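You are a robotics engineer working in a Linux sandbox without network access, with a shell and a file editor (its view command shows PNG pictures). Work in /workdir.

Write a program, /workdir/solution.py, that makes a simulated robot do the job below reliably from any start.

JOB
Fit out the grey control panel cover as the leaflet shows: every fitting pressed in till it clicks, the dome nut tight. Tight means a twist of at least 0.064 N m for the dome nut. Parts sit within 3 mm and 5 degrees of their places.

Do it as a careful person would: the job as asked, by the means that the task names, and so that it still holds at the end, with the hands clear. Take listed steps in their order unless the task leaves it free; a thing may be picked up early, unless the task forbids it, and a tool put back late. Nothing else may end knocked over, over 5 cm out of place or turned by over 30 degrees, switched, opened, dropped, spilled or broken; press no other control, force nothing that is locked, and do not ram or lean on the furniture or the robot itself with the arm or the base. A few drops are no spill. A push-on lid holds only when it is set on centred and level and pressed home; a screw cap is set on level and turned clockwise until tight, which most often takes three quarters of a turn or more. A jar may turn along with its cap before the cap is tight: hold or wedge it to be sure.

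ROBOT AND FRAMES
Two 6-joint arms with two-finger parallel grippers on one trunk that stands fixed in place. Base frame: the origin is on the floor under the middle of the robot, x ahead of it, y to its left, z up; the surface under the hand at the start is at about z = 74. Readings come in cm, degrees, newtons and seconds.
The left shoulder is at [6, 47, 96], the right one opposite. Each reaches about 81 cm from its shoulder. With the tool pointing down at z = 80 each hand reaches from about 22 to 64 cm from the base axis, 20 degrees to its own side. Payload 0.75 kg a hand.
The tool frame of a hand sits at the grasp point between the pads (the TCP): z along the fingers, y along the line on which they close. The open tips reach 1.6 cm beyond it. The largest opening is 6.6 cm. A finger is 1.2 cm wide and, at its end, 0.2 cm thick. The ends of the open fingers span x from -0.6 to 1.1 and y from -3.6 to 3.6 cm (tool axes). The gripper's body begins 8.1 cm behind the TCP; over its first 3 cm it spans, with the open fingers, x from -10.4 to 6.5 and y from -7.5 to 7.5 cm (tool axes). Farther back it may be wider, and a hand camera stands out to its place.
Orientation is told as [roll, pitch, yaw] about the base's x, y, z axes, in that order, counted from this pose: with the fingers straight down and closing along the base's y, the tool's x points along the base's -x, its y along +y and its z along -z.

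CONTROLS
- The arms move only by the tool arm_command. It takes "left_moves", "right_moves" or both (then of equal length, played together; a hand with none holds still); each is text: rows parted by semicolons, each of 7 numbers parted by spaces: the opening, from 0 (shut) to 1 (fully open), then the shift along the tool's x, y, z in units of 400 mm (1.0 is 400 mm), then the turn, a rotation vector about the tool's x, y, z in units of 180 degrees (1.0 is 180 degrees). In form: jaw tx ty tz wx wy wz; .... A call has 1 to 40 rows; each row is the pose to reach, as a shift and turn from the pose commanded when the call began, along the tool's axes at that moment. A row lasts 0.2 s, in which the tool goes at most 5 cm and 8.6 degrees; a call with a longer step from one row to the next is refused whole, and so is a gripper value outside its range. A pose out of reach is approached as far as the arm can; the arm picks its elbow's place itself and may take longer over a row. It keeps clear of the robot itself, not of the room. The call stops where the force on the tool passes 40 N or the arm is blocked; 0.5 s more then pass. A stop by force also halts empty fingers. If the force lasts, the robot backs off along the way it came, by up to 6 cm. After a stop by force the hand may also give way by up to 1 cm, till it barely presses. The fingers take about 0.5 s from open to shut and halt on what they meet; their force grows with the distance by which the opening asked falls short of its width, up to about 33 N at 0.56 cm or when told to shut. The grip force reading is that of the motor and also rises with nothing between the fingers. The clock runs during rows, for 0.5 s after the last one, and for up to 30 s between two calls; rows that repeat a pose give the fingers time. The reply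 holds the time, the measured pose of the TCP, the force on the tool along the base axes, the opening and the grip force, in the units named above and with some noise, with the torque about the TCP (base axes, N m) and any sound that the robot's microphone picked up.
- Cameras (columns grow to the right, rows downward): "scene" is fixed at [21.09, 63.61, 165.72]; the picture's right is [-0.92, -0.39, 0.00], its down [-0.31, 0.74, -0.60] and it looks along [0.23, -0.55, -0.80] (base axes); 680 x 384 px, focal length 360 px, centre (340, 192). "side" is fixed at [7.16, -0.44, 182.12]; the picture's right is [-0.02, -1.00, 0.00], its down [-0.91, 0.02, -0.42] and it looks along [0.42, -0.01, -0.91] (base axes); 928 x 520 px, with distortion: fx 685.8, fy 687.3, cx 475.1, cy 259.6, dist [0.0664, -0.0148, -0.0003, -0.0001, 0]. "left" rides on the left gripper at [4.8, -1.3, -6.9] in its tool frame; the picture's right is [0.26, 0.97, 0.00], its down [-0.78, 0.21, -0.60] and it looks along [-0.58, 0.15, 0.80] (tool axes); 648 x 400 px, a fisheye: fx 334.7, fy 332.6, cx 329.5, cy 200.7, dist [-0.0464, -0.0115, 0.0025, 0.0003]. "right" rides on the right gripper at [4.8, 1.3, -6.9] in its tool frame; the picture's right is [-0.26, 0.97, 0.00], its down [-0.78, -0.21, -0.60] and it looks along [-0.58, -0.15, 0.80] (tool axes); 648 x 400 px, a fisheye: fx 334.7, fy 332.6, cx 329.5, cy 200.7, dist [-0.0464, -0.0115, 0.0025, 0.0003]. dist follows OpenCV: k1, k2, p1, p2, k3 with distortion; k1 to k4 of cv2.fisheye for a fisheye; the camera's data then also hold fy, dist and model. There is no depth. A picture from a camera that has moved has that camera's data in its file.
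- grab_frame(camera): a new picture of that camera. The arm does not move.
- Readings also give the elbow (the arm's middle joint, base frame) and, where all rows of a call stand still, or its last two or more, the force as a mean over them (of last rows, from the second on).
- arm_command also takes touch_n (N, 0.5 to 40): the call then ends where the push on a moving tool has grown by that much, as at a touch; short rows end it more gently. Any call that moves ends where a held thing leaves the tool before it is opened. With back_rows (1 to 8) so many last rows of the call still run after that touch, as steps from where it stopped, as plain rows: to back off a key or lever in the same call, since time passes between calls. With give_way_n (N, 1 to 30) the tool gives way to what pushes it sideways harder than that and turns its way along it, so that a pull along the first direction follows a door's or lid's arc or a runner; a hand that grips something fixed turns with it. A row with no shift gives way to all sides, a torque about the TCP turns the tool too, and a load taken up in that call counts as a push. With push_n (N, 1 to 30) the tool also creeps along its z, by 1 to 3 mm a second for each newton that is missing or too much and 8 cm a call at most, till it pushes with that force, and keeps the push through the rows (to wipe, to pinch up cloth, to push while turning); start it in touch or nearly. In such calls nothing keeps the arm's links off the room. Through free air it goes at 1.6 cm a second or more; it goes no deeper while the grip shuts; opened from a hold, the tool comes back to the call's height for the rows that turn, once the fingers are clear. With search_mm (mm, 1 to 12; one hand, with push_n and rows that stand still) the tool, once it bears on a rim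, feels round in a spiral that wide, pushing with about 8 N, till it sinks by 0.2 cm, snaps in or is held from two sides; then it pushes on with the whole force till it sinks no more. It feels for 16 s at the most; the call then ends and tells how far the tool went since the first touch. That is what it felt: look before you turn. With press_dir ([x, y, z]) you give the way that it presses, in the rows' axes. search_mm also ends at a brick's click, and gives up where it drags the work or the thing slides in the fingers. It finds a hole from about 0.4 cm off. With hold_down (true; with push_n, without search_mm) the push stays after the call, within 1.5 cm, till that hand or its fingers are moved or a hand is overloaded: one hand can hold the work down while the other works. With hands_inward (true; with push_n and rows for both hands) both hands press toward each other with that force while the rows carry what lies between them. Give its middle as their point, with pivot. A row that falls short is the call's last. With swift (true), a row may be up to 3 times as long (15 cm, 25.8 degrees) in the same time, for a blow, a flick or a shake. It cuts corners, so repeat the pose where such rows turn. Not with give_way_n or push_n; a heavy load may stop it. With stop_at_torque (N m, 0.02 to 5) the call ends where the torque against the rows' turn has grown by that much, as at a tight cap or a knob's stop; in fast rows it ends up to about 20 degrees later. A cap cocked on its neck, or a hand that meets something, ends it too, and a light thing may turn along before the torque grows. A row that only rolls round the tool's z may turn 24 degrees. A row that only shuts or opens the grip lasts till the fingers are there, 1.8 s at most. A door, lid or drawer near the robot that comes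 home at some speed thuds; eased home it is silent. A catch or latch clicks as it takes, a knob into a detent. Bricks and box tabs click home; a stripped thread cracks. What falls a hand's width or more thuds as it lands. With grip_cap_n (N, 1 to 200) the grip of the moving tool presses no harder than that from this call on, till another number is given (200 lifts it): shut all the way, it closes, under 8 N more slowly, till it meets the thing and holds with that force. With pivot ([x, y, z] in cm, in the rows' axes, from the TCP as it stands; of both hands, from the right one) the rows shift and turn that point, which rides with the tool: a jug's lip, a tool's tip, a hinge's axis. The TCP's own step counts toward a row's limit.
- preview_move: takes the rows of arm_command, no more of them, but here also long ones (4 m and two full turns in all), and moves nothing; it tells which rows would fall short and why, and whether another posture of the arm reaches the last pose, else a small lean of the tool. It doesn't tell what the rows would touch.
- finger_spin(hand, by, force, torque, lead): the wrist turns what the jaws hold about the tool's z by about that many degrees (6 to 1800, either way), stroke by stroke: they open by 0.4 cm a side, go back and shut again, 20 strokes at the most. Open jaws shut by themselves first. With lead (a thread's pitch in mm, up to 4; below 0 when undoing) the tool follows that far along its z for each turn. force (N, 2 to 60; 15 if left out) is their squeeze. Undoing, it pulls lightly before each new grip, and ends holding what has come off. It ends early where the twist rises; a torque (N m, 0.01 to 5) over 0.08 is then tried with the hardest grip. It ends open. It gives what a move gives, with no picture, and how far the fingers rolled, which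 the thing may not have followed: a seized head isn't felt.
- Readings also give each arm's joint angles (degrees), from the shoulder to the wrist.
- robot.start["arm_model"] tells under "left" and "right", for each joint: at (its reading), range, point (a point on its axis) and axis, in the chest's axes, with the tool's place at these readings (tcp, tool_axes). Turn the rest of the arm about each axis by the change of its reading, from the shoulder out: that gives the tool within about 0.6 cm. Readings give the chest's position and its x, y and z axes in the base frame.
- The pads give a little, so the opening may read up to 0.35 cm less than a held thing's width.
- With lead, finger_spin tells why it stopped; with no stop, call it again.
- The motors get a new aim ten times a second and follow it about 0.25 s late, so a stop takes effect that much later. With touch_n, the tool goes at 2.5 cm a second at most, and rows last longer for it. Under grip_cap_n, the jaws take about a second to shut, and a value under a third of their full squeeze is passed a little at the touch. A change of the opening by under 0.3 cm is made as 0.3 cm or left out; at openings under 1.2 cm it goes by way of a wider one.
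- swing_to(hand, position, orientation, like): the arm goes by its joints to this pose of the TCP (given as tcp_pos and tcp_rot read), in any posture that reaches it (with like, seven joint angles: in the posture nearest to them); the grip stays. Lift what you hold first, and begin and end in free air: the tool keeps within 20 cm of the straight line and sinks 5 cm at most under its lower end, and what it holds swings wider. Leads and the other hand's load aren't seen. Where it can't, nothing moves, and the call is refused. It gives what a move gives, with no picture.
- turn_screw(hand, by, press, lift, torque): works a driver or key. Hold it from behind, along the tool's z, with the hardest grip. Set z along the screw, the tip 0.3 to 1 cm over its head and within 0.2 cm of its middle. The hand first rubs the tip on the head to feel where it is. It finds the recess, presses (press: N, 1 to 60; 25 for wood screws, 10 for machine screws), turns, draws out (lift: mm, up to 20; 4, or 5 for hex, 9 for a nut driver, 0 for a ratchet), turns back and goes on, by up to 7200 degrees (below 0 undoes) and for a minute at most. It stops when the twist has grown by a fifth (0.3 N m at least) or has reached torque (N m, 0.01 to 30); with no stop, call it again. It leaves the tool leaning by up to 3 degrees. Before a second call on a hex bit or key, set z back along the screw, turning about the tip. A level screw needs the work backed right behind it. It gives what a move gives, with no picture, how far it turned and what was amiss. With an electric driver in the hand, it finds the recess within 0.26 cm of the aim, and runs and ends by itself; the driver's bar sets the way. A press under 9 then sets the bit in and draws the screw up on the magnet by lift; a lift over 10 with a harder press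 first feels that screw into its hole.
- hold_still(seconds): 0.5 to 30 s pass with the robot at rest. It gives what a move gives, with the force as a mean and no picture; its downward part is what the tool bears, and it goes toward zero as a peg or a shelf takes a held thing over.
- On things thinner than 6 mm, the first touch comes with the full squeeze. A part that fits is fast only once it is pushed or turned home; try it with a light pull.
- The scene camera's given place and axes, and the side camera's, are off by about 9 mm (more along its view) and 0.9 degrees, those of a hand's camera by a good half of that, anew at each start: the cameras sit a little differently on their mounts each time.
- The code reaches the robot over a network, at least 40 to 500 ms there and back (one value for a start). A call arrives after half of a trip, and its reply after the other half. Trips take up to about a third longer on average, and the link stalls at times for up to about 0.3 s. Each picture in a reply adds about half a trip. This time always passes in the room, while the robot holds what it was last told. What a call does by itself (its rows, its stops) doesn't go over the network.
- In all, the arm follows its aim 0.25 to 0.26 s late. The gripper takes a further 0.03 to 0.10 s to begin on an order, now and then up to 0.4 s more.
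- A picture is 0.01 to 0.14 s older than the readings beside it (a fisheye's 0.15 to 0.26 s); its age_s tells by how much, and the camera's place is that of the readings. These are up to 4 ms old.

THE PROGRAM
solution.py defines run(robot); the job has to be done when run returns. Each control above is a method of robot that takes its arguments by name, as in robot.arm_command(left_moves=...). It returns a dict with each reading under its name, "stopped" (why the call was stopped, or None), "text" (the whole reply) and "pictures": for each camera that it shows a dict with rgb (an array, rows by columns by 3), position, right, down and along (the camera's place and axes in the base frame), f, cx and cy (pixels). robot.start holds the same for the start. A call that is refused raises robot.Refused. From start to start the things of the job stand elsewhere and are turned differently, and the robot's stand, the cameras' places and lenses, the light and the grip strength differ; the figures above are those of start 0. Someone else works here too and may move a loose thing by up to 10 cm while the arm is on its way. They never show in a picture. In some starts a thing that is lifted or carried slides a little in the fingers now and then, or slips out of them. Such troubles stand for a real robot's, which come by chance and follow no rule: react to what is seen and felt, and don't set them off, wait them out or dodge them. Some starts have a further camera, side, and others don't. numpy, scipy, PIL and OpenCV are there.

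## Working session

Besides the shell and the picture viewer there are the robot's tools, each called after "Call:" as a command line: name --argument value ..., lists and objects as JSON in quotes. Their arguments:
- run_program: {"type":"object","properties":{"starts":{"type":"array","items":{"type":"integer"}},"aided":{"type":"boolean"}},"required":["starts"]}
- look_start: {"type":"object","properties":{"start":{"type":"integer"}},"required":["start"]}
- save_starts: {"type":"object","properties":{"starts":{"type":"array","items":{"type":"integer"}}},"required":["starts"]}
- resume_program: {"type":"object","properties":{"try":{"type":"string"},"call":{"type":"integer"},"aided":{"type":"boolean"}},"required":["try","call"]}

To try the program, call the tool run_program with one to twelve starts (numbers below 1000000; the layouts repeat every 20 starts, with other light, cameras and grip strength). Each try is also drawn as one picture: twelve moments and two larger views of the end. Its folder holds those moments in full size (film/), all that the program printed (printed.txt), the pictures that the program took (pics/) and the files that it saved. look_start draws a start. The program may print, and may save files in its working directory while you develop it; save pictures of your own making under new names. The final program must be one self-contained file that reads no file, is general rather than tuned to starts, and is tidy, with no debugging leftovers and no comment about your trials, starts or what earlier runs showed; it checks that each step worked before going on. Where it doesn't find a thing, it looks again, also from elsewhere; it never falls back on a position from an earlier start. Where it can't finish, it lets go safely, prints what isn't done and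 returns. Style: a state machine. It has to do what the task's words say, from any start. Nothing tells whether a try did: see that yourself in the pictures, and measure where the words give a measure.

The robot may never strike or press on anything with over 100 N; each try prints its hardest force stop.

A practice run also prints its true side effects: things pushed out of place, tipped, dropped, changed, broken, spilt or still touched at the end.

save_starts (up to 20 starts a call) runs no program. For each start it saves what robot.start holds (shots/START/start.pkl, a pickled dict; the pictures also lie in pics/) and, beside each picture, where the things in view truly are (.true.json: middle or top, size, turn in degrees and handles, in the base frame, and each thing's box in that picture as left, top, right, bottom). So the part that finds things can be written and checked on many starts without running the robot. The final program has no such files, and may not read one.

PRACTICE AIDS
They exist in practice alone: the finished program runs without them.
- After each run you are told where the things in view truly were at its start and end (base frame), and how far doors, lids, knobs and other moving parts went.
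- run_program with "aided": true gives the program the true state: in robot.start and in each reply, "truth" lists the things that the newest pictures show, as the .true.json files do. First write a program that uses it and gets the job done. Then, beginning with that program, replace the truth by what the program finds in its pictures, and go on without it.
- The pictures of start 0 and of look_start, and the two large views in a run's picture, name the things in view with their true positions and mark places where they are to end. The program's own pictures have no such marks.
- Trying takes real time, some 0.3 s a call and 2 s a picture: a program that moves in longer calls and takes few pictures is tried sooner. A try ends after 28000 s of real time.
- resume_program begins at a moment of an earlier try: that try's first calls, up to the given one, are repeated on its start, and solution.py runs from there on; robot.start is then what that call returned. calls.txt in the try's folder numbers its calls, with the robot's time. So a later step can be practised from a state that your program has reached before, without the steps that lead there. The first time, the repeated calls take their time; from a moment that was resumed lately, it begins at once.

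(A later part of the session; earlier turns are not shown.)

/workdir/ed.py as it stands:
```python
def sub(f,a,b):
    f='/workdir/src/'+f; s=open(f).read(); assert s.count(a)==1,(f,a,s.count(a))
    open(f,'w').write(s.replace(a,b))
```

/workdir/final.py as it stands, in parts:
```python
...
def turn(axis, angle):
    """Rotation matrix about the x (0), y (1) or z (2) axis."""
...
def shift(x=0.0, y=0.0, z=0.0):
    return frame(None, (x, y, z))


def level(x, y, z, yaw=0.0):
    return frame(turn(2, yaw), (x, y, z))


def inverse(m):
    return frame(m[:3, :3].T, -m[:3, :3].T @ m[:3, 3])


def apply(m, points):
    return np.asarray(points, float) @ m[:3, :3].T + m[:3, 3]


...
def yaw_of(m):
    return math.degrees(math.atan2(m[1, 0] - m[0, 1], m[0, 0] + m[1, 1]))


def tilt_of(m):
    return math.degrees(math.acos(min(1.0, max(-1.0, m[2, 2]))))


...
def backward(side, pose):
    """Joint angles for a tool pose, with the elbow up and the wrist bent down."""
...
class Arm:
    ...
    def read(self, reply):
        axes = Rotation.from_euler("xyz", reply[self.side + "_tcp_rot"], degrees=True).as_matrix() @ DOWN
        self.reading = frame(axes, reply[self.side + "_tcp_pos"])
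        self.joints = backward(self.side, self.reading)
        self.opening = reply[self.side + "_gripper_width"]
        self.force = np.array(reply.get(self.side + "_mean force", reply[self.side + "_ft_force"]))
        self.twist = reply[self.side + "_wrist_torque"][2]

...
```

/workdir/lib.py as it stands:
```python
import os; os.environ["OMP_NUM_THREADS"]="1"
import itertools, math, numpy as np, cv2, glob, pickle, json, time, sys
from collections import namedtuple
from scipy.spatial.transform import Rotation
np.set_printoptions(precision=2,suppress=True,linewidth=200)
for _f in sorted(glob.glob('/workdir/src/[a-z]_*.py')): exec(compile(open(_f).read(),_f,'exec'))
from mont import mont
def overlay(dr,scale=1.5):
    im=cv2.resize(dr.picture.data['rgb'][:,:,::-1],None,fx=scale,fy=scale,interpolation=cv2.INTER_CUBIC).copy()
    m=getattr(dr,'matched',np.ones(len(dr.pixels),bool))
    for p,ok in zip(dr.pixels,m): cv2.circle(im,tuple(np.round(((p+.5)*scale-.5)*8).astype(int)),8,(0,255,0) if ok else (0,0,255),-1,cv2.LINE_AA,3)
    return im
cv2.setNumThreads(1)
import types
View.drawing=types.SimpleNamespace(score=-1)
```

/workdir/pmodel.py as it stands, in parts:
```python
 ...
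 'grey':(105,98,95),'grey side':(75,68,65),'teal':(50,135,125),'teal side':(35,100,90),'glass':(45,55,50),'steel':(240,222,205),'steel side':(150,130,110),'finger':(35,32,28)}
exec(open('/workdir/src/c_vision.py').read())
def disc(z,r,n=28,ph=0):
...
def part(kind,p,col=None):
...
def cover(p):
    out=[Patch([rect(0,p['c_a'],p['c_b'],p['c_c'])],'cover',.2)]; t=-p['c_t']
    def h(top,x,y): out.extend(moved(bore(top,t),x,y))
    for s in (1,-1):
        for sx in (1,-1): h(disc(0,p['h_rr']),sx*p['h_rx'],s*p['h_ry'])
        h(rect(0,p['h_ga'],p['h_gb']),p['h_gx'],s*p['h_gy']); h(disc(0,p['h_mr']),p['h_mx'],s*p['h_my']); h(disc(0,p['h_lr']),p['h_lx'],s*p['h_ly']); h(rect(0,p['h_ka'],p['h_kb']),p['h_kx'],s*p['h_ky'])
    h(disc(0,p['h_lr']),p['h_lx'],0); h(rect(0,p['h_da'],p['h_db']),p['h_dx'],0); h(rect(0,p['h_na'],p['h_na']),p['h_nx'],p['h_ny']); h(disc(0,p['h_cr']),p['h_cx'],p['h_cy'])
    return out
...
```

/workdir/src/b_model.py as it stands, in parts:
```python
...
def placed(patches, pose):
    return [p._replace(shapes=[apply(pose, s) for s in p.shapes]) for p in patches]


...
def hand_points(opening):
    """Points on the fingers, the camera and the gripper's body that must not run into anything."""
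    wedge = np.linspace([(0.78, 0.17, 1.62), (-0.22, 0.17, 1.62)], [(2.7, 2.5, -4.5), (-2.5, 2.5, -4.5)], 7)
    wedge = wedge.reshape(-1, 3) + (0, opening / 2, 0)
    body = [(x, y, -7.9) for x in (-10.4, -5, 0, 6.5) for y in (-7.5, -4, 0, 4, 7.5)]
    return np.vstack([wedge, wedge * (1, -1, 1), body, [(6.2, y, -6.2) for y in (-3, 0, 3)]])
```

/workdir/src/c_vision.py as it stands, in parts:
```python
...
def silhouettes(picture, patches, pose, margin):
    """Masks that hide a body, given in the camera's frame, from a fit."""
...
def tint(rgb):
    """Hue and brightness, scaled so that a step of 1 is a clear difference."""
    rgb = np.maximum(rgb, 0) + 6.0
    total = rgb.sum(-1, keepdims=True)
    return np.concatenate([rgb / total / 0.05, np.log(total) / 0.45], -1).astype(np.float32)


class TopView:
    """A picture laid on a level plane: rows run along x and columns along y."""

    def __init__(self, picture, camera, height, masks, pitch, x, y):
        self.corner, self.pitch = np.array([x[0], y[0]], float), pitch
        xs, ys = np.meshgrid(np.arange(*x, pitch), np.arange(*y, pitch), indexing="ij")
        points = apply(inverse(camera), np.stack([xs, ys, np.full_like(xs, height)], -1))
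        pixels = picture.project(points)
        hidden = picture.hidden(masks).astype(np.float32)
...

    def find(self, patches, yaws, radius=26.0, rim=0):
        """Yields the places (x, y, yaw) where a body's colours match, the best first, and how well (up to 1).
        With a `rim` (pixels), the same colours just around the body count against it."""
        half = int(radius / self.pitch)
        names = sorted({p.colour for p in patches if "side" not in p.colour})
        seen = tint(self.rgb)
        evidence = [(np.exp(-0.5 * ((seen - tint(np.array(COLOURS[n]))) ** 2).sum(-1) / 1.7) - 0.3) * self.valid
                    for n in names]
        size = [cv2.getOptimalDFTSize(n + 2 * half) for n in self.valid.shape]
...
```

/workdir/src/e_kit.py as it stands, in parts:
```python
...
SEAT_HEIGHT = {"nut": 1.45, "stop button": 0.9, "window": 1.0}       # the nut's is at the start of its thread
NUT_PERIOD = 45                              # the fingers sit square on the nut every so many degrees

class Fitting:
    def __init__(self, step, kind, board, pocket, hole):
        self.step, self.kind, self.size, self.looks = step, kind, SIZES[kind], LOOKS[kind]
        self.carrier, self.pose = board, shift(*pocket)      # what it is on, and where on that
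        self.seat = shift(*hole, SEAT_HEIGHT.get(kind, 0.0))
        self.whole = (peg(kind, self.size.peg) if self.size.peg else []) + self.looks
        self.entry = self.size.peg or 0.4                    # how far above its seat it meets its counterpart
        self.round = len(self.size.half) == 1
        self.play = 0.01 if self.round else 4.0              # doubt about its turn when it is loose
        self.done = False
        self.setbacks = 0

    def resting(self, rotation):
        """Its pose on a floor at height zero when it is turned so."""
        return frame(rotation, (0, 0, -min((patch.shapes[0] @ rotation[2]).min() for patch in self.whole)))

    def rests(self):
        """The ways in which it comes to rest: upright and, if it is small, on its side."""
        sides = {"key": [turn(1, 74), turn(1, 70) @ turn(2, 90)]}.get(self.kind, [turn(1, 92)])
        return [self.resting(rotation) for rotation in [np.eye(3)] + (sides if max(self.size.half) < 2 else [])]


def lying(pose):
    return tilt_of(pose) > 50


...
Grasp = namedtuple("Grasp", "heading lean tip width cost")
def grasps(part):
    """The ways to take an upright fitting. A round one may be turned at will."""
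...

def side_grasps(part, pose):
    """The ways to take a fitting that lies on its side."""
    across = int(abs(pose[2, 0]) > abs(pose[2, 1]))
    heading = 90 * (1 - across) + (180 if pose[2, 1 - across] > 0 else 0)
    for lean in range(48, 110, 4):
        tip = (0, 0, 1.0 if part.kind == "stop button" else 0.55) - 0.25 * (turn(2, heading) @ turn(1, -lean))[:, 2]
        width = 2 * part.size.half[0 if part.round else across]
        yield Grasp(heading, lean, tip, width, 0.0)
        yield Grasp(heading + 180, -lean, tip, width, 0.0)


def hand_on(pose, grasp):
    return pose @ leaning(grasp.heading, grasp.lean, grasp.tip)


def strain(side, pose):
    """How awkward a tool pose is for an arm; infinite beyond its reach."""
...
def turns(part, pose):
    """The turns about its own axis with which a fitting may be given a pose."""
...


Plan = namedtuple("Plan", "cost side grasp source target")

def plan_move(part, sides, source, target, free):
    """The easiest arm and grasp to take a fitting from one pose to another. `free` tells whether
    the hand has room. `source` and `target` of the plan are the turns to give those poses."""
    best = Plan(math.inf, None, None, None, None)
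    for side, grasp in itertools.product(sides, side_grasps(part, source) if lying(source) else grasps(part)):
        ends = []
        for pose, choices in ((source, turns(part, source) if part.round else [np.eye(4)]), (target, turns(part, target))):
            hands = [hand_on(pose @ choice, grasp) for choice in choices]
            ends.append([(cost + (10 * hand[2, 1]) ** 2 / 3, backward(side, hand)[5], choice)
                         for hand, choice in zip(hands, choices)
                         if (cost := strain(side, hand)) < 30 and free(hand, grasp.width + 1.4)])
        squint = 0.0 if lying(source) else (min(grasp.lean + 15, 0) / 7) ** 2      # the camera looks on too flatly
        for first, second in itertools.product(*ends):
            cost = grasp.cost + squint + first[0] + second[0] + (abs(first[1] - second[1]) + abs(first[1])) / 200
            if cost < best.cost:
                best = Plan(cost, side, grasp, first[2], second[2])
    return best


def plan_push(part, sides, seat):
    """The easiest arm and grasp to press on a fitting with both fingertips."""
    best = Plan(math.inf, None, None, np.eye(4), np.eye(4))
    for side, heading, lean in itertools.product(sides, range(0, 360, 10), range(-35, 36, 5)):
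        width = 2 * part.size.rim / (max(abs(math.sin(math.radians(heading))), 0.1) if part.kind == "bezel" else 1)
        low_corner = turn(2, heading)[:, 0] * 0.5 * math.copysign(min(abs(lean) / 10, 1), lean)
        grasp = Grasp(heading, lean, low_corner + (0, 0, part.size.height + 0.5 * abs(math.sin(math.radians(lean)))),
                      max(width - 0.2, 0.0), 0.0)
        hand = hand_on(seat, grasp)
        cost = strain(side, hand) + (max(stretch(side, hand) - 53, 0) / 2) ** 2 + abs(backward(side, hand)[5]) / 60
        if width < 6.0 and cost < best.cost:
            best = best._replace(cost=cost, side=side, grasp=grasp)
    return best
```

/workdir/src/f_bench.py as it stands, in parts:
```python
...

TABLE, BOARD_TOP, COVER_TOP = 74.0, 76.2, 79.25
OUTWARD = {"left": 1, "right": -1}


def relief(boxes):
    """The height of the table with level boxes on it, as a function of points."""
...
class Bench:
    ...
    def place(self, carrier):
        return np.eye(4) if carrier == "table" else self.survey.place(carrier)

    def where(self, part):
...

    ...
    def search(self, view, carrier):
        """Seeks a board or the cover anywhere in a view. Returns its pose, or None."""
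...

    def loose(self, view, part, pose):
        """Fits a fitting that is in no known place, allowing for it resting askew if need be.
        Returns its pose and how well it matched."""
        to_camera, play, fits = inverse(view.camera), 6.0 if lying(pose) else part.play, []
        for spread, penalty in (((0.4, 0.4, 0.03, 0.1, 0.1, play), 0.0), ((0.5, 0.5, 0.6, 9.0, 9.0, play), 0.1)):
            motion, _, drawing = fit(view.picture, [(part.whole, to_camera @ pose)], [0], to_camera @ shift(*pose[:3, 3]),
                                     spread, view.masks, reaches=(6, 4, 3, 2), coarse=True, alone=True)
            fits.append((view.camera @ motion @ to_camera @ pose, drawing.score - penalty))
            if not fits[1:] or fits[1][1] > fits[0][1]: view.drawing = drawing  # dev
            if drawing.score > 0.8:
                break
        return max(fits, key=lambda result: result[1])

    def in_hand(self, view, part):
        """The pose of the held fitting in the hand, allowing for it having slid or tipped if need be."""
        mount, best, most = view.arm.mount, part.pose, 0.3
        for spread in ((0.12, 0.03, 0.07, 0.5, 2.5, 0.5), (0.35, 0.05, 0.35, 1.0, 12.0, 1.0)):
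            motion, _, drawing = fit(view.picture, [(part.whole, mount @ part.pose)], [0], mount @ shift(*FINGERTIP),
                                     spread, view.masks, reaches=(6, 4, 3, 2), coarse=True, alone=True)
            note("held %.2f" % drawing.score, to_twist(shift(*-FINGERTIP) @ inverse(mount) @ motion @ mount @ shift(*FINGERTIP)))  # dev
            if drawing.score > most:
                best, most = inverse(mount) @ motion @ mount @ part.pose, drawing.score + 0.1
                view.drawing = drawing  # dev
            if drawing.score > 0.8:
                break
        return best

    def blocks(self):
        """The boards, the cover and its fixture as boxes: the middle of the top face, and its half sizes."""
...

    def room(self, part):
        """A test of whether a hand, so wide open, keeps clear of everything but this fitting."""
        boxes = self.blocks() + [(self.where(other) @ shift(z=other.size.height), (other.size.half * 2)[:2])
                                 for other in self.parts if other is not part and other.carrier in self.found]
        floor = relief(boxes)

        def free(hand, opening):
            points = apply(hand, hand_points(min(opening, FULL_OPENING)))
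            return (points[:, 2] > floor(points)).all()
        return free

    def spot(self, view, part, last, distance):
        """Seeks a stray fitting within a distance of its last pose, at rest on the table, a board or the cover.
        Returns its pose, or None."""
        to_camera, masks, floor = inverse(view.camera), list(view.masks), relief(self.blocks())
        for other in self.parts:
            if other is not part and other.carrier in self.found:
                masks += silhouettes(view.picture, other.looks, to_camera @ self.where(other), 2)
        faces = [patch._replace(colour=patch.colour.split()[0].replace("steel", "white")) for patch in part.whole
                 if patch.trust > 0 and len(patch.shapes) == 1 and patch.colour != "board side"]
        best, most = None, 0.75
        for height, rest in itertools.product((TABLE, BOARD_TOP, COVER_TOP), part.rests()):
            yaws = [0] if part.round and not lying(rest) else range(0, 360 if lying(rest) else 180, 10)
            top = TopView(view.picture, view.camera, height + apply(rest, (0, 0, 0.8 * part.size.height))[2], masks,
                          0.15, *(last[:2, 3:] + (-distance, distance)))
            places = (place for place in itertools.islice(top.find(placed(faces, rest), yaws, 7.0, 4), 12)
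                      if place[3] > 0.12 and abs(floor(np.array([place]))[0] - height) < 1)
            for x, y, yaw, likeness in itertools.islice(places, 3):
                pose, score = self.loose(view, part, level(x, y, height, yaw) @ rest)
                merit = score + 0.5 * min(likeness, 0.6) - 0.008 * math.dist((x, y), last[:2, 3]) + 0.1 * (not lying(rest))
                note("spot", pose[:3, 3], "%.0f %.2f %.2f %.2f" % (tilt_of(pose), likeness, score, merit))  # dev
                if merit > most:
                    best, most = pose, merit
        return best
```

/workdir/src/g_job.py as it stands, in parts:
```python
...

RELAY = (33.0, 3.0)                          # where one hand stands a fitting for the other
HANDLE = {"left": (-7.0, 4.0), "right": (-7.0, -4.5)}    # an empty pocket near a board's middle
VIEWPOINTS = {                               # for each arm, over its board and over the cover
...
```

View /workdir/v/a.png

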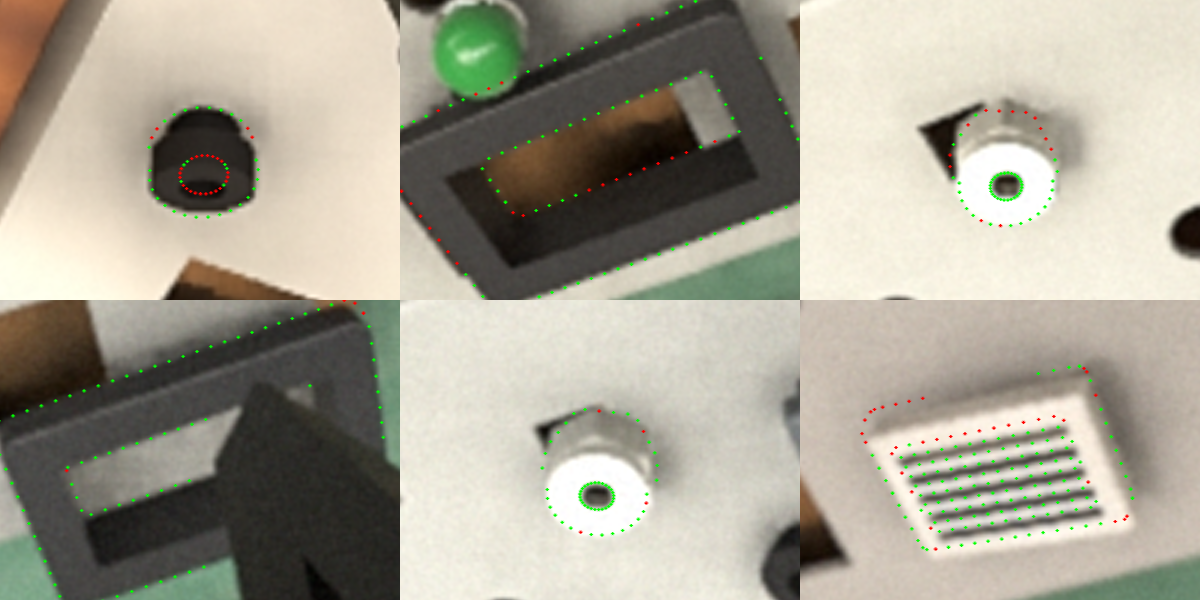

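```bash
cd /workdir && python3 - <<'E'
s=open('src/c_vision.py').read()
i=s.index('    def find(self, patches')
s=s[:i]+'''    def find(self, patches, yaws, radius=26.0, edges=0.0):
        """Yields the places (x, y, yaw) where a body matches, the best first, and how well (up to 1).
        Its `edges` count for the given share, its colours for the rest."""
        half = int(radius / self.pitch)
        names = sorted({p.colour for p in patches if "side" not in p.colour})
        seen = tint(self.rgb)
        evidence = [np.exp(-0.5 * ((seen - tint(np.array(COLOURS[n]))) ** 2).sum(-1) / 1.7) - 0.3 for n in names]
        size = [cv2.getOptimalDFTSize(n + 2 * half) for n in self.valid.shape]
        spectra = [np.fft.rfft2(e * self.valid, size) for e in evidence + slants(np.log(self.rgb + 15), 0.04)]
        scores = []
        for yaw in yaws:
            labels = np.full((2 * half + 1,) * 2, -1, np.int16)
            for patch in patches:
                flat = half - apply(level(0, 0, 0, yaw), patch.shapes[0])[:, 1::-1] / self.pitch
                hull = cv2.convexHull(np.round(flat * 8).astype(np.int32))
                cv2.fillPoly(labels, [hull], names.index(patch.colour) if patch.colour in names else -1, shift=3)
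            areas = [labels == i for i in range(len(names))]
            weights = np.array([1 / math.sqrt(a.sum() + 20) for a in areas])
            weights *= (1 - edges) / (0.7 * weights @ np.sum(areas, (1, 2)))
            rims = slants(cv2.GaussianBlur(np.float32(np.dstack(areas + areas)), (0, 0), 0.7), 0.2)
            kernels = [a * w for a, w in zip(areas, weights)] + [r * edges / np.hypot(*rims).sum() for r in rims]
            total = sum(s * np.fft.rfft2(k, size) for s, k in zip(spectra, kernels))
            scores.append(np.fft.irfft2(total, size)[half:half + self.valid.shape[0], half:half + self.valid.shape[1]])
        best = np.max(scores, axis=0)
        while best.max() > 0.001:
            row, column = np.unravel_index(best.argmax(), best.shape)
            yaw = yaws[np.argmax([s[row, column] for s in scores])]
            yield (*(self.corner + self.pitch * np.array([row, column])), yaw, best[row, column])
            cv2.circle(best, (int(column), int(row)), half // 2, 0.0, -1)
'''
s=s.replace('''class TopView:''','''def slants(image, faint):
    """The direction of the edges in an image, as cosine and sine of twice their angle; zero where it is plain."""
    down, across = np.gradient(image, axis=(0, 1))
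    strength = (down ** 2 + across ** 2).sum(-1) + 3 * faint ** 2
    return [(down ** 2 - across ** 2).sum(-1) / strength, (2 * down * across).sum(-1) / strength]


class TopView:''')
open('src/c_vision.py','w').write(s)
from ed import sub
sub('f_bench.py','''        faces = [patch._replace(colour=patch.colour.split()[0].replace("steel", "white")) for patch in part.whole
                 if patch.trust > 0 and len(patch.shapes) == 1 and patch.colour != "board side"]
''','''        faces = [patch if len(patch.shapes) > 1 else patch._replace(colour=patch.colour.split()[0])
                 for patch in part.whole if patch.trust > 0]
''')
sub('f_bench.py','yaws, 7.0, 4), 12)','yaws, 7.0, 0.7), 12)')
E
python3 t19.py 14 18 33 37 44 55 5 51 32 45 2>&1 | cut -c1-110
```

```text
    spot [ 46.67 -18.81  74.9 ] 0 0.17 0.37 0.46
    spot [ 47.45 -13.69  77.1 ] 0 0.20 0.50 0.64
    spot [52.61 -8.49 80.15] 0 0.41 0.71 1.01
    spot [57.14  5.49 80.15] 0 0.28 0.37 0.49
    spot [52.38 -8.53 80.57] 84 0.48 0.82 1.05
    spot [57.48 -5.94 80.64] 92 0.27 0.43 0.53
5 grommet [52.42 -8.51 80.57] 84 err [-0.98 -0.01  0.77] tilt 25 3.8s
    spot [66.63  6.69 75.  ] 0 0.32 0.42 0.60
    spot [76.38  9.61 75.  ] 0 0.20 0.55 0.59
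    spot [64.51  6.57 77.2 ] 0 0.35 0.48 0.69
    spot [64.91  3.05 77.2 ] 0 0.24 0.33 0.48
    spot [64.31  9.57 77.18] 5 0.21 0.38 0.52
    spot [57.5   6.96 80.25] 0 0.79 0.74 1.13
    spot [62.06  6.99 79.79] 8 0.29 0.48 0.68
    spot [58.52 16.07 80.25] 0 0.23 0.39 0.52
14 bezel [57.5   6.96 80.25] 0 err [-0.5   0.06  0.05] tilt 0 1.7s
    spot [66.48 10.1  74.  ] 0 0.37 0.40 0.53
    spot [66.26  9.01 75.05] 93 0.47 0.47 0.55
    spot [50.62 35.79 76.2 ] 0 0.40 0.76 0.89
    spot [50.83 35.26 77.61] 92 0.46 0.61 0.67
    spot [47.92 15.15 79.25] 0 0.54 0.76 1.12
    spot [50.48  2.6  79.25] 0 0.39 0.34 0.54
    spot [51.37  9.76 80.66] 92 0.51 0.26 0.46
18 nut [47.92 15.15 80.15] 0  3.5s
    spot [57.63 34.68 77.4 ] 0 0.38 0.57 0.68
    spot [58.7  34.79 77.37] 88 0.37 0.47 0.47
    spot [49.75 19.79 80.45] 0 0.46 0.94 1.22
    spot [56.87  8.15 80.99] 2 0.33 0.40 0.59
    spot [49.84 19.73 80.59] 92 0.51 0.40 0.61
    spot [53.66 17.75 80.59] 92 0.35 0.42 0.55
32 gland [49.75 19.79 80.8 ] 0 err [ 0.65 -0.51  0.1 ] tilt 0 3.0s
    spot [70.16  9.64 75.22] 9 0.26 0.36 0.50
    spot [68.97 15.62 74.73] 8 0.26 0.47 0.60
    spot [55.29 25.81 75.  ] 0 0.24 0.49 0.56
    spot [64.56 17.46 77.63] 8 0.40 0.52 0.73
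    spot [66.89 15.77 77.2 ] 0 0.22 0.53 0.66
    spot [62.41 17.78 80.25] 0 0.55 0.95 1.25
    spot [54.41 19.29 80.25] 0 0.29 0.50 0.65
    spot [62.55 14.24 80.25] 0 0.24 0.46 0.63
33 bezel [62.41 17.78 80.25] 0 err [ 0.71 -0.82  0.05] tilt 0 1.4s
    spot [66.96 10.99 75.86] 89 0.50 0.41 0.52
    spot [57.94 34.47 77.11] 5 0.38 0.55 0.66
    spot [64.36 11.85 77.61] 92 0.52 0.32 0.46
    spot [60.05 34.4  76.98] 94 0.49 0.47 0.52
    spot [57.1  33.93 77.61] 92 0.47 0.64 0.70
    spot [49.11 13.75 79.25] 0 0.55 0.87 1.24
    spot [50.76 19.6  79.25] 0 0.46 0.50 0.78
    spot [51.89  1.81 79.25] 0 0.40 0.31 0.51
    spot [47.76  7.74 80.82] 93 0.56 0.26 0.49
    spot [52.5  20.56 80.66] 92 0.54 0.28 0.49
    spot [61.14 11.23 80.66] 92 0.53 0.43 0.59
37 nut [49.11 13.75 80.15] 0  3.4s
    spot [77.8  20.39 75.91] 3 0.18 0.42 0.46
    spot [62.15 13.58 76.17] 11 0.14 0.61 0.74
    spot [58.17 14.26 80.25] 0 0.43 0.64 0.95
    spot [57.53  6.99 80.25] 0 0.27 0.57 0.75
    spot [55.9  15.34 81.37] 12 0.17 0.37 0.52
44 grille [58.17 14.26 80.25] 0 err [-0.53 -0.14  0.55] tilt 10 1.8s
    spot [56.96 27.09 74.9 ] 0 0.28 0.57 0.76
    spot [48.1  26.82 74.9 ] 0 0.22 0.34 0.48
    spot [51.32 26.97 74.62] 2 0.20 0.31 0.46
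    spot [56.93 27.53 75.39] 92 0.47 0.59 0.77
    spot [51.61 27.33 75.39] 92 0.33 0.44 0.55
    spot [41.48 17.16 77.1 ] 0 0.19 0.45 0.54
    spot [63.21 31.72 76.9 ] 3 0.13 0.47 0.52
    spot [44.26 23.02 77.54] 85 0.25 0.43 0.47
    spot [63.3  31.62 77.59] 92 0.23 0.46 0.47
    spot [59.11 23.26 77.59] 92 0.22 0.39 0.46
    spot [57.24  8.98 80.23] 2 0.28 0.36 0.51
    spot [51.48 19.6  80.15] 0 0.25 0.28 0.49
    spot [56.99 16.77 81.64] 94 0.23 0.45 0.53
45 grommet [56.93 27.48 75.39] 92 err [-0.57  0.38  0.19] tilt 90 2.7s
    spot [50.38 26.31 75.2 ] 0 0.26 0.40 0.53
    spot [49.01 17.   80.45] 0 0.50 0.96 1.29
    spot [57.19 15.05 80.45] 0 0.35 0.54 0.74
    spot [49.11 17.   80.29] 98 0.53 0.48 0.72
51 gland [49.01 17.   80.8 ] 0 err [-0.49  0.1   0.1 ] tilt 0 3.6s
    spot [ 40.58 -17.14  75.35] 0 0.36 0.59 0.75
    spot [ 41.76 -13.52  77.55] 0 0.16 0.39 0.47
    spot [55.57  3.36 80.27] 7 0.43 0.46 0.63
    spot [57.69 14.74 80.77] 5 0.19 0.50 0.48
55 window [ 40.58 -17.14  75.02] 0  1.4s
```

```bash
cd /workdir && grep -h -B3 -A12 "RESULT inspect" runs/02[5-9]_*/dev.txt 2>/dev/null | grep -E "RESULT" | cut -c1-130 | awk '{k=$0; if (k ~ /inspect/ || prev ~ /inspect/ || k ~ /False/) print; prev=k}' | grep -v "collar" | head -70; grep -h -A3 "== approach" runs/02[5-9]_*/dev.txt | grep -c "part"; python3 - <<'E'
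import glob,re
sc=[]
for f in glob.glob('/workdir/runs/02[5-9]_*/dev.txt'):
    L=open(f).read().splitlines()
    for i,l in enumerate(L):
        if '== stand' in l:
            for k in L[i:i+25]:
                m=re.search(r'part (\d\.\d\d)',k)
                if m: sc.append(float(m[1])); break
print(sorted(sc))
E
```

```text
    RESULT inspect 0.71 [ 0.02  0.   -0.02  0.46  0.36  0.  ]
    RESULT inspect 0.81 [ 0.01  0.02 -0.04  0.51  0.22  0.  ]
    RESULT inspect 0.83 [ 0.    0.01 -0.03  0.23  0.4   0.  ]
    RESULT inspect 0.81 [ 0.03  0.03 -0.05  0.31 -0.1   0.  ]
    RESULT inspect 0.79 [-0.01  0.   -0.    0.19  0.2  -0.  ]
    RESULT inspect 0.92 [-0.02  0.08  0.78 -9.43  0.05  1.32]
    RESULT inspect 0.78 [ 0.01  0.01 -0.04  0.33  0.2  -0.  ]
    RESULT inspect 0.90 [ -0.04  -0.14   0.87 -10.95   0.45   0.86]
    RESULT inspect 0.69 [ 0.01  0.   -0.02 -0.43  0.28 -0.  ]
    RESULT inspect 0.97 [-0.03 -0.06  0.81 -9.63 -0.03  1.56]
    RESULT inspect 0.80 [ 0.    0.01 -0.01  0.17  0.16 -0.  ]
    RESULT inspect 0.81 [ 0.01  0.01 -0.02  0.34  0.22 -0.  ]
    RESULT inspect 0.95 [-0.03  0.09  0.76 -9.7   0.26  1.08]
    RESULT inspect 0.80 [-0.01 -0.   -0.01  0.07  0.25 -0.  ]
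    RESULT inspect 0.43 [ 0.07  0.07 -0.12 -0.97  1.74 -1.25]
    RESULT inspect 0.83 [-0.   -0.04  0.56 -0.17  6.58  0.23]
    RESULT inspect 0.34 [-0.1  -0.11 -0.23  0.15 -0.11  0.  ]
    RESULT inspect 0.81 [ 0.03  0.02 -0.04  0.28 -0.06 -0.  ]
0
[0.36, 0.41, 0.47, 0.54, 0.59, 0.6, 0.64, 0.71, 0.78, 0.78, 0.79, 0.8, 0.9, 0.93, 0.93, 0.93, 0.94, 0.97, 0.97, 0.98, 0.98, 0.99]
```

```bash
cd /workdir && python3 t19.py 2>&1 | cut -c1-100 | awk '/NONE/ || /tilt/' | python3 -c "
import sys,re
for l in sys.stdin:
    m=re.search(r'\] (\d+) err \[(.*?)\] tilt (\d+)',l)
    if not m: print(l.rstrip()); continue
    e=[float(x) for x in m[2].split()]
    if abs(int(m[1])-int(m[3]))>15 or max(abs(e[0]),abs(e[1]))>1.6: print(l.rstrip())
"
```

```text
0 rivet [52.83 23.95 77.04] 92 err [-0.47  0.35 -0.26] tilt 71 2.9s
5 grommet [52.42 -8.51 80.57] 84 err [-0.98 -0.01  0.77] tilt 25 2.7s
9 yellow lamp NONE [52.74 18.02] [([53.8, 5.9, 80.6], 0)]
19 rivet [49.78 27.64 75.15] 0 err [ 0.48 -0.46  0.05] tilt 180 1.7s
26 grommet [53.65 17.77 80.06] 3 err [ 0.35 -0.63  0.16] tilt 28 2.4s
27 green lamp [53.48 17.06 80.65] 0 err [ -6.52 -14.24   5.65] tilt 96 1.8s
29 red lamp [33.87 -1.92 75.4 ] 0 err [ 0.17 -0.22  0.  ] tilt 163 1.9s
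34 collar [ 49.61 -18.    74.85] 0 err [ 0.21 -0.4  -0.55] tilt 30 0.5s
47 yellow lamp [46.56  7.74 80.31] 92 err [-10.74 -21.96   3.11] tilt 96 2.1s
52 bezel [71.24 24.3  75.  ] 0 err [-1.36  0.3   0.  ] tilt 180 1.4s
```

```bash
cd /workdir && python3 - <<'E'
from ed import sub
# ---- kit
sub('e_kit.py','''        """The ways in which it comes to rest: upright and, if it is small, on its side."""
        sides = {"key": [turn(1, 74), turn(1, 70) @ turn(2, 90)]}.get(self.kind, [turn(1, 92)])
        return [self.resting(rotation) for rotation in [np.eye(3)] + (sides if max(self.size.half) < 2 else [])]
''','''        """The ways in which it comes to rest: upright and, if it is small, on its side or on its head."""
        sides = {"key": [turn(1, 74), turn(1, 70) @ turn(2, 90)]}.get(self.kind, [turn(1, 92)])
        others = sides + [turn(1, 180)] if max(self.size.half) < 2 else []
        return [self.resting(rotation) for rotation in [np.eye(3)] + others]
''')
sub('e_kit.py','''def lying(pose):
    return tilt_of(pose) > 50
''','''def upright(pose):
    return tilt_of(pose) < 50


def lying(pose):
    return 50 <= tilt_of(pose) < 130
''')
s=open('src/e_kit.py').read()
a,b=s.index('def side_grasps'),s.index('def hand_on')
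s=s[:a]+'''def side_grasps(part):
    """The ways to take a fitting that has fallen over."""
    half = (part.size.half * 2)[:2]
    for (heading, across), lean in itertools.product(((0, 1), (90, 0), (180, 1), (270, 0)), range(48, 313, 4)):
        tip = (0, 0, 1.0 if part.kind == "stop button" else 0.55) - 0.25 * (turn(2, heading) @ turn(1, -lean))[:, 2]
        yield Grasp(heading, lean, tip, 2 * half[across], 0.0)


'''+s[b:]
a,b=s.index('def plan_move'),s.index('def plan_push')
s=s[:a]+'''def plan_move(part, sides, source, target, free):
    """The easiest arm and grasp to take a fitting from one pose to another. `free` tells whether
    the hand has room. `source` and `target` of the plan are the turns to give those poses."""
    def holds(side, grasp, pose, choices):
        hands = [hand_on(pose @ choice, grasp) for choice in choices]
        return [(cost + (10 * hand[2, 1]) ** 2 / 3, backward(side, hand)[5], choice)
                for hand, choice in zip(hands, choices)
                if hand[2, 2] < -0.5 and (cost := strain(side, hand)) < 30 and free(hand, grasp.width + 1.4)]

    best = Plan(math.inf, None, None, None, None)
    for side, grasp in itertools.product(sides, grasps(part) if upright(source) else side_grasps(part)):
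        starts = holds(side, grasp, source, turns(part, source) if part.round else [np.eye(4)])
        ends = holds(side, grasp, target, turns(part, target)) if starts else []
        squint = (min(grasp.lean + 15, 0) / 7) ** 2          # the camera looks on too flatly
        for first, second in itertools.product(starts, ends):
            cost = grasp.cost + squint + first[0] + second[0] + (abs(first[1] - second[1]) + abs(first[1])) / 200
            if cost < best.cost:
                best = Plan(cost, side, grasp, first[2], second[2])
    return best


def plan_route(part, sides, source, seat, free):
    """The first move on a fitting's easiest way to its seat, and where on the table that move
    ends (None: at the seat). It stops there to change hands, or to be stood up step by step."""
    plan, relay = Plan(math.inf, None, None, None, None), None
    standing, *fallen = (shift(z=TABLE) @ rest for rest in part.rests())
    if upright(source):
        plan = plan_move(part, sides, source, seat, free)
        near = plan.cost <= 9 or math.dist(source[:2, 3], RELAY) <= 3
        places = [] if near else [(*RELAY, 0, yaw) for yaw in range(-60, 61, 15)]
    else:
        places = [(RELAY[0], RELAY[1] + aside, 0, yaw) for aside in (0, -8, 8) for yaw in (0, 90, -90, 180)]
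    for stop in (level(*place) @ standing for place in places if place[3] == 0 or not part.round):
        first = plan_move(part, sides, source, stop, free)
        if first.side is not None:
            total = 4 + 0.4 * first.cost + plan_move(part, sides, stop, seat, free).cost
            total += max(abs(yaw_of(stop)) - 30, 0) / 5 * upright(source)
            if total < plan.cost:
                plan, relay = first._replace(cost=total), stop
    if plan.side is None and not upright(source):
        stops = [level(*RELAY, 0, yaw) @ rest for rest in fallen[:-1] for yaw in (90, -90)]
        plan, relay = min(((plan_move(part, sides, source, stop, free), stop) for stop in stops),
                          key=lambda route: route[0].cost)
    return plan, relay


'''+s[b:]
s=s.replace('''NUT_PERIOD = 45 ''','''TABLE, BOARD_TOP, COVER_TOP = 74.0, 76.2, 79.25
RELAY = (33.0, 3.0)                          # a free spot on the table that both hands reach
NUT_PERIOD = 45 ''')
open('src/e_kit.py','w').write(s)
sub('f_bench.py','TABLE, BOARD_TOP, COVER_TOP = 74.0, 76.2, 79.25\n','')
sub('g_job.py','RELAY = (33.0, 3.0)                          # where one hand stands a fitting for the other\n','')
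# ---- bench
s=open('src/f_bench.py').read()
a,b=s.index('    def loose('),s.index('    def in_hand')
s=s[:a]+'''    def loose(self, view, part, pose, askew=False):
        """Fits a fitting that is in no pocket or hole, allowing if asked for it resting `askew`.
        Returns its pose and how well it matched."""
        to_camera, pivot, fits = inverse(view.camera), level(*pose[:3, 3], yaw_of(pose)), []
        roll, play = (0.1 if part.round else 9.0, 6.0) if lying(pose) else (9.0, part.play)
        for spread in ((0.4, 0.4, 0.02, 0.1, 0.1, play), (0.5, 0.5, 0.6, roll, 9.0, play))[:1 + askew]:
            motion, _, drawing = fit(view.picture, [(part.whole, to_camera @ pose)], [0], to_camera @ pivot,
                                     spread, view.masks, reaches=(6, 4, 3, 2), coarse=True, alone=True)
            fits.append((view.camera @ motion @ to_camera @ pose, drawing.score - 0.1 * len(fits)))
            if not fits[1:] or fits[1][1] > fits[0][1]: view.drawing = drawing  # dev
            if drawing.score > 0.8:
                break
        return max(fits, key=lambda result: result[1])

'''+s[b:]
a=s.index('    def room(')
s=s[:a]+'''    def room(self, part):
        """A test of whether a hand, so wide open, keeps clear of everything but this fitting.
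        Pockets and holes always leave room."""
        floor = relief(self.blocks() + [(self.where(other) @ shift(z=other.size.height), (other.size.half * 2)[:2])
                                        for other in self.parts if other is not part and other.carrier in self.found])

        def free(hand, opening):
            points = apply(hand, hand_points(min(opening, FULL_OPENING)))
            return (points[:, 2] > floor(points)).all()
        return free if part.strayed else lambda hand, opening: True

    def spot(self, view, part, last, distance):
        """Seeks a stray fitting within a distance of its last pose, at rest on the table, a board or the cover.
        Returns its pose, or None."""
        to_camera, masks, floor = inverse(view.camera), list(view.masks), relief(self.blocks())
        for other in self.parts:
            if other is not part and other.carrier in self.found:
                masks += silhouettes(view.picture, other.looks, to_camera @ self.where(other), 2)
        faces = [patch if len(patch.shapes) > 1 else patch._replace(colour=patch.colour.split()[0])
                 for patch in part.whole if patch.trust > 0]
        best, most = None, 0.75
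        for height, rest in itertools.product((TABLE, BOARD_TOP, COVER_TOP), part.rests()):
            yaws = range(0, 360, 10) if lying(rest) else [0] if part.round else range(-90, 90, 10)
            top = TopView(view.picture, view.camera, height + apply(rest, (0, 0, 0.8 * part.size.height))[2], masks,
                          0.15, *(last[:2, 3:] + np.array([-1, 1]) * (distance + 5)))
            places = (place for place in itertools.islice(top.find(placed(faces, rest), yaws, 7.0, 0.7), 12)
                      if math.dist(place[:2], last[:2, 3]) < distance and abs(floor(np.array([place]))[0] - height) < 1)
            for x, y, yaw, likeness in itertools.islice(places, 3):
                pose, score = self.loose(view, part, level(x, y, height, yaw) @ rest, askew=True)
                merit = score + 0.5 * likeness - 0.008 * math.dist((x, y), last[:2, 3]) + 0.1 * upright(rest)
                if merit > 0.7: note("spot", pose[:3, 3], "%.0f %.2f %.2f %.2f" % (tilt_of(pose), likeness, score, merit))  # dev
                if merit > most:
                    best, most = pose, merit
                    view.best = view.drawing  # dev
        return best
'''
open('src/f_bench.py','w').write(s)
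sub('e_kit.py','''        self.done = False
''','''        self.done = self.strayed = False
''')
E
python3 t19.py 2>&1 | cut -c1-100 | awk '/NONE/ || /tilt/' | python3 -c "
import sys,re
for l in sys.stdin:
    m=re.search(r'\] (\d+) err \[(.*?)\] tilt (\d+)',l)
    if not m: print(l.rstrip()); continue
    e=[float(x) for x in m[2].split()]
    if abs(int(m[1])-int(m[3]))>15 or max(abs(e[0]),abs(e[1]))>1.6: print(l.rstrip())
"
```

```text
0 rivet [52.82 23.95 77.04] 92 err [-0.48  0.35 -0.26] tilt 71 4.2s
5 grommet [52.6  -8.48 80.2 ] 0 err [-0.8   0.02  0.4 ] tilt 25 3.9s
9 yellow lamp NONE [52.74 18.02] [([53.8, 5.9, 80.6], 0)]
19 rivet [49.78 27.64 75.15] 0 err [ 0.48 -0.46  0.05] tilt 180 3.0s
26 grommet [54.16 17.53 80.2 ] 180 err [ 0.86 -0.87  0.3 ] tilt 28 3.4s
27 green lamp [53.48 17.06 80.65] 0 err [ -6.52 -14.24   5.65] tilt 96 3.0s
29 red lamp [ 47.28 -14.1   77.26] 92 err [ 13.58 -12.4    1.86] tilt 163 2.9s
34 collar [ 49.61 -18.    74.85] 0 err [ 0.21 -0.4  -0.55] tilt 30 0.6s
38 rivet [49.88 27.32 75.15] 180 err [-0.72  0.72  0.35] tilt 92 3.2s
39 rivet [37.64 23.71 75.15] 180 err [-0.06 -0.19  0.35] tilt 92 2.9s
45 grommet [56.96 27.11 74.95] 0 err [-0.54  0.01 -0.25] tilt 90 3.6s
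47 yellow lamp NONE [54.46  9.37] [([57.3, 29.7, 77.2], 96)]
52 bezel [71.24 24.28 75.  ] 0 err [-1.36  0.28  0.  ] tilt 180 1.2s
```

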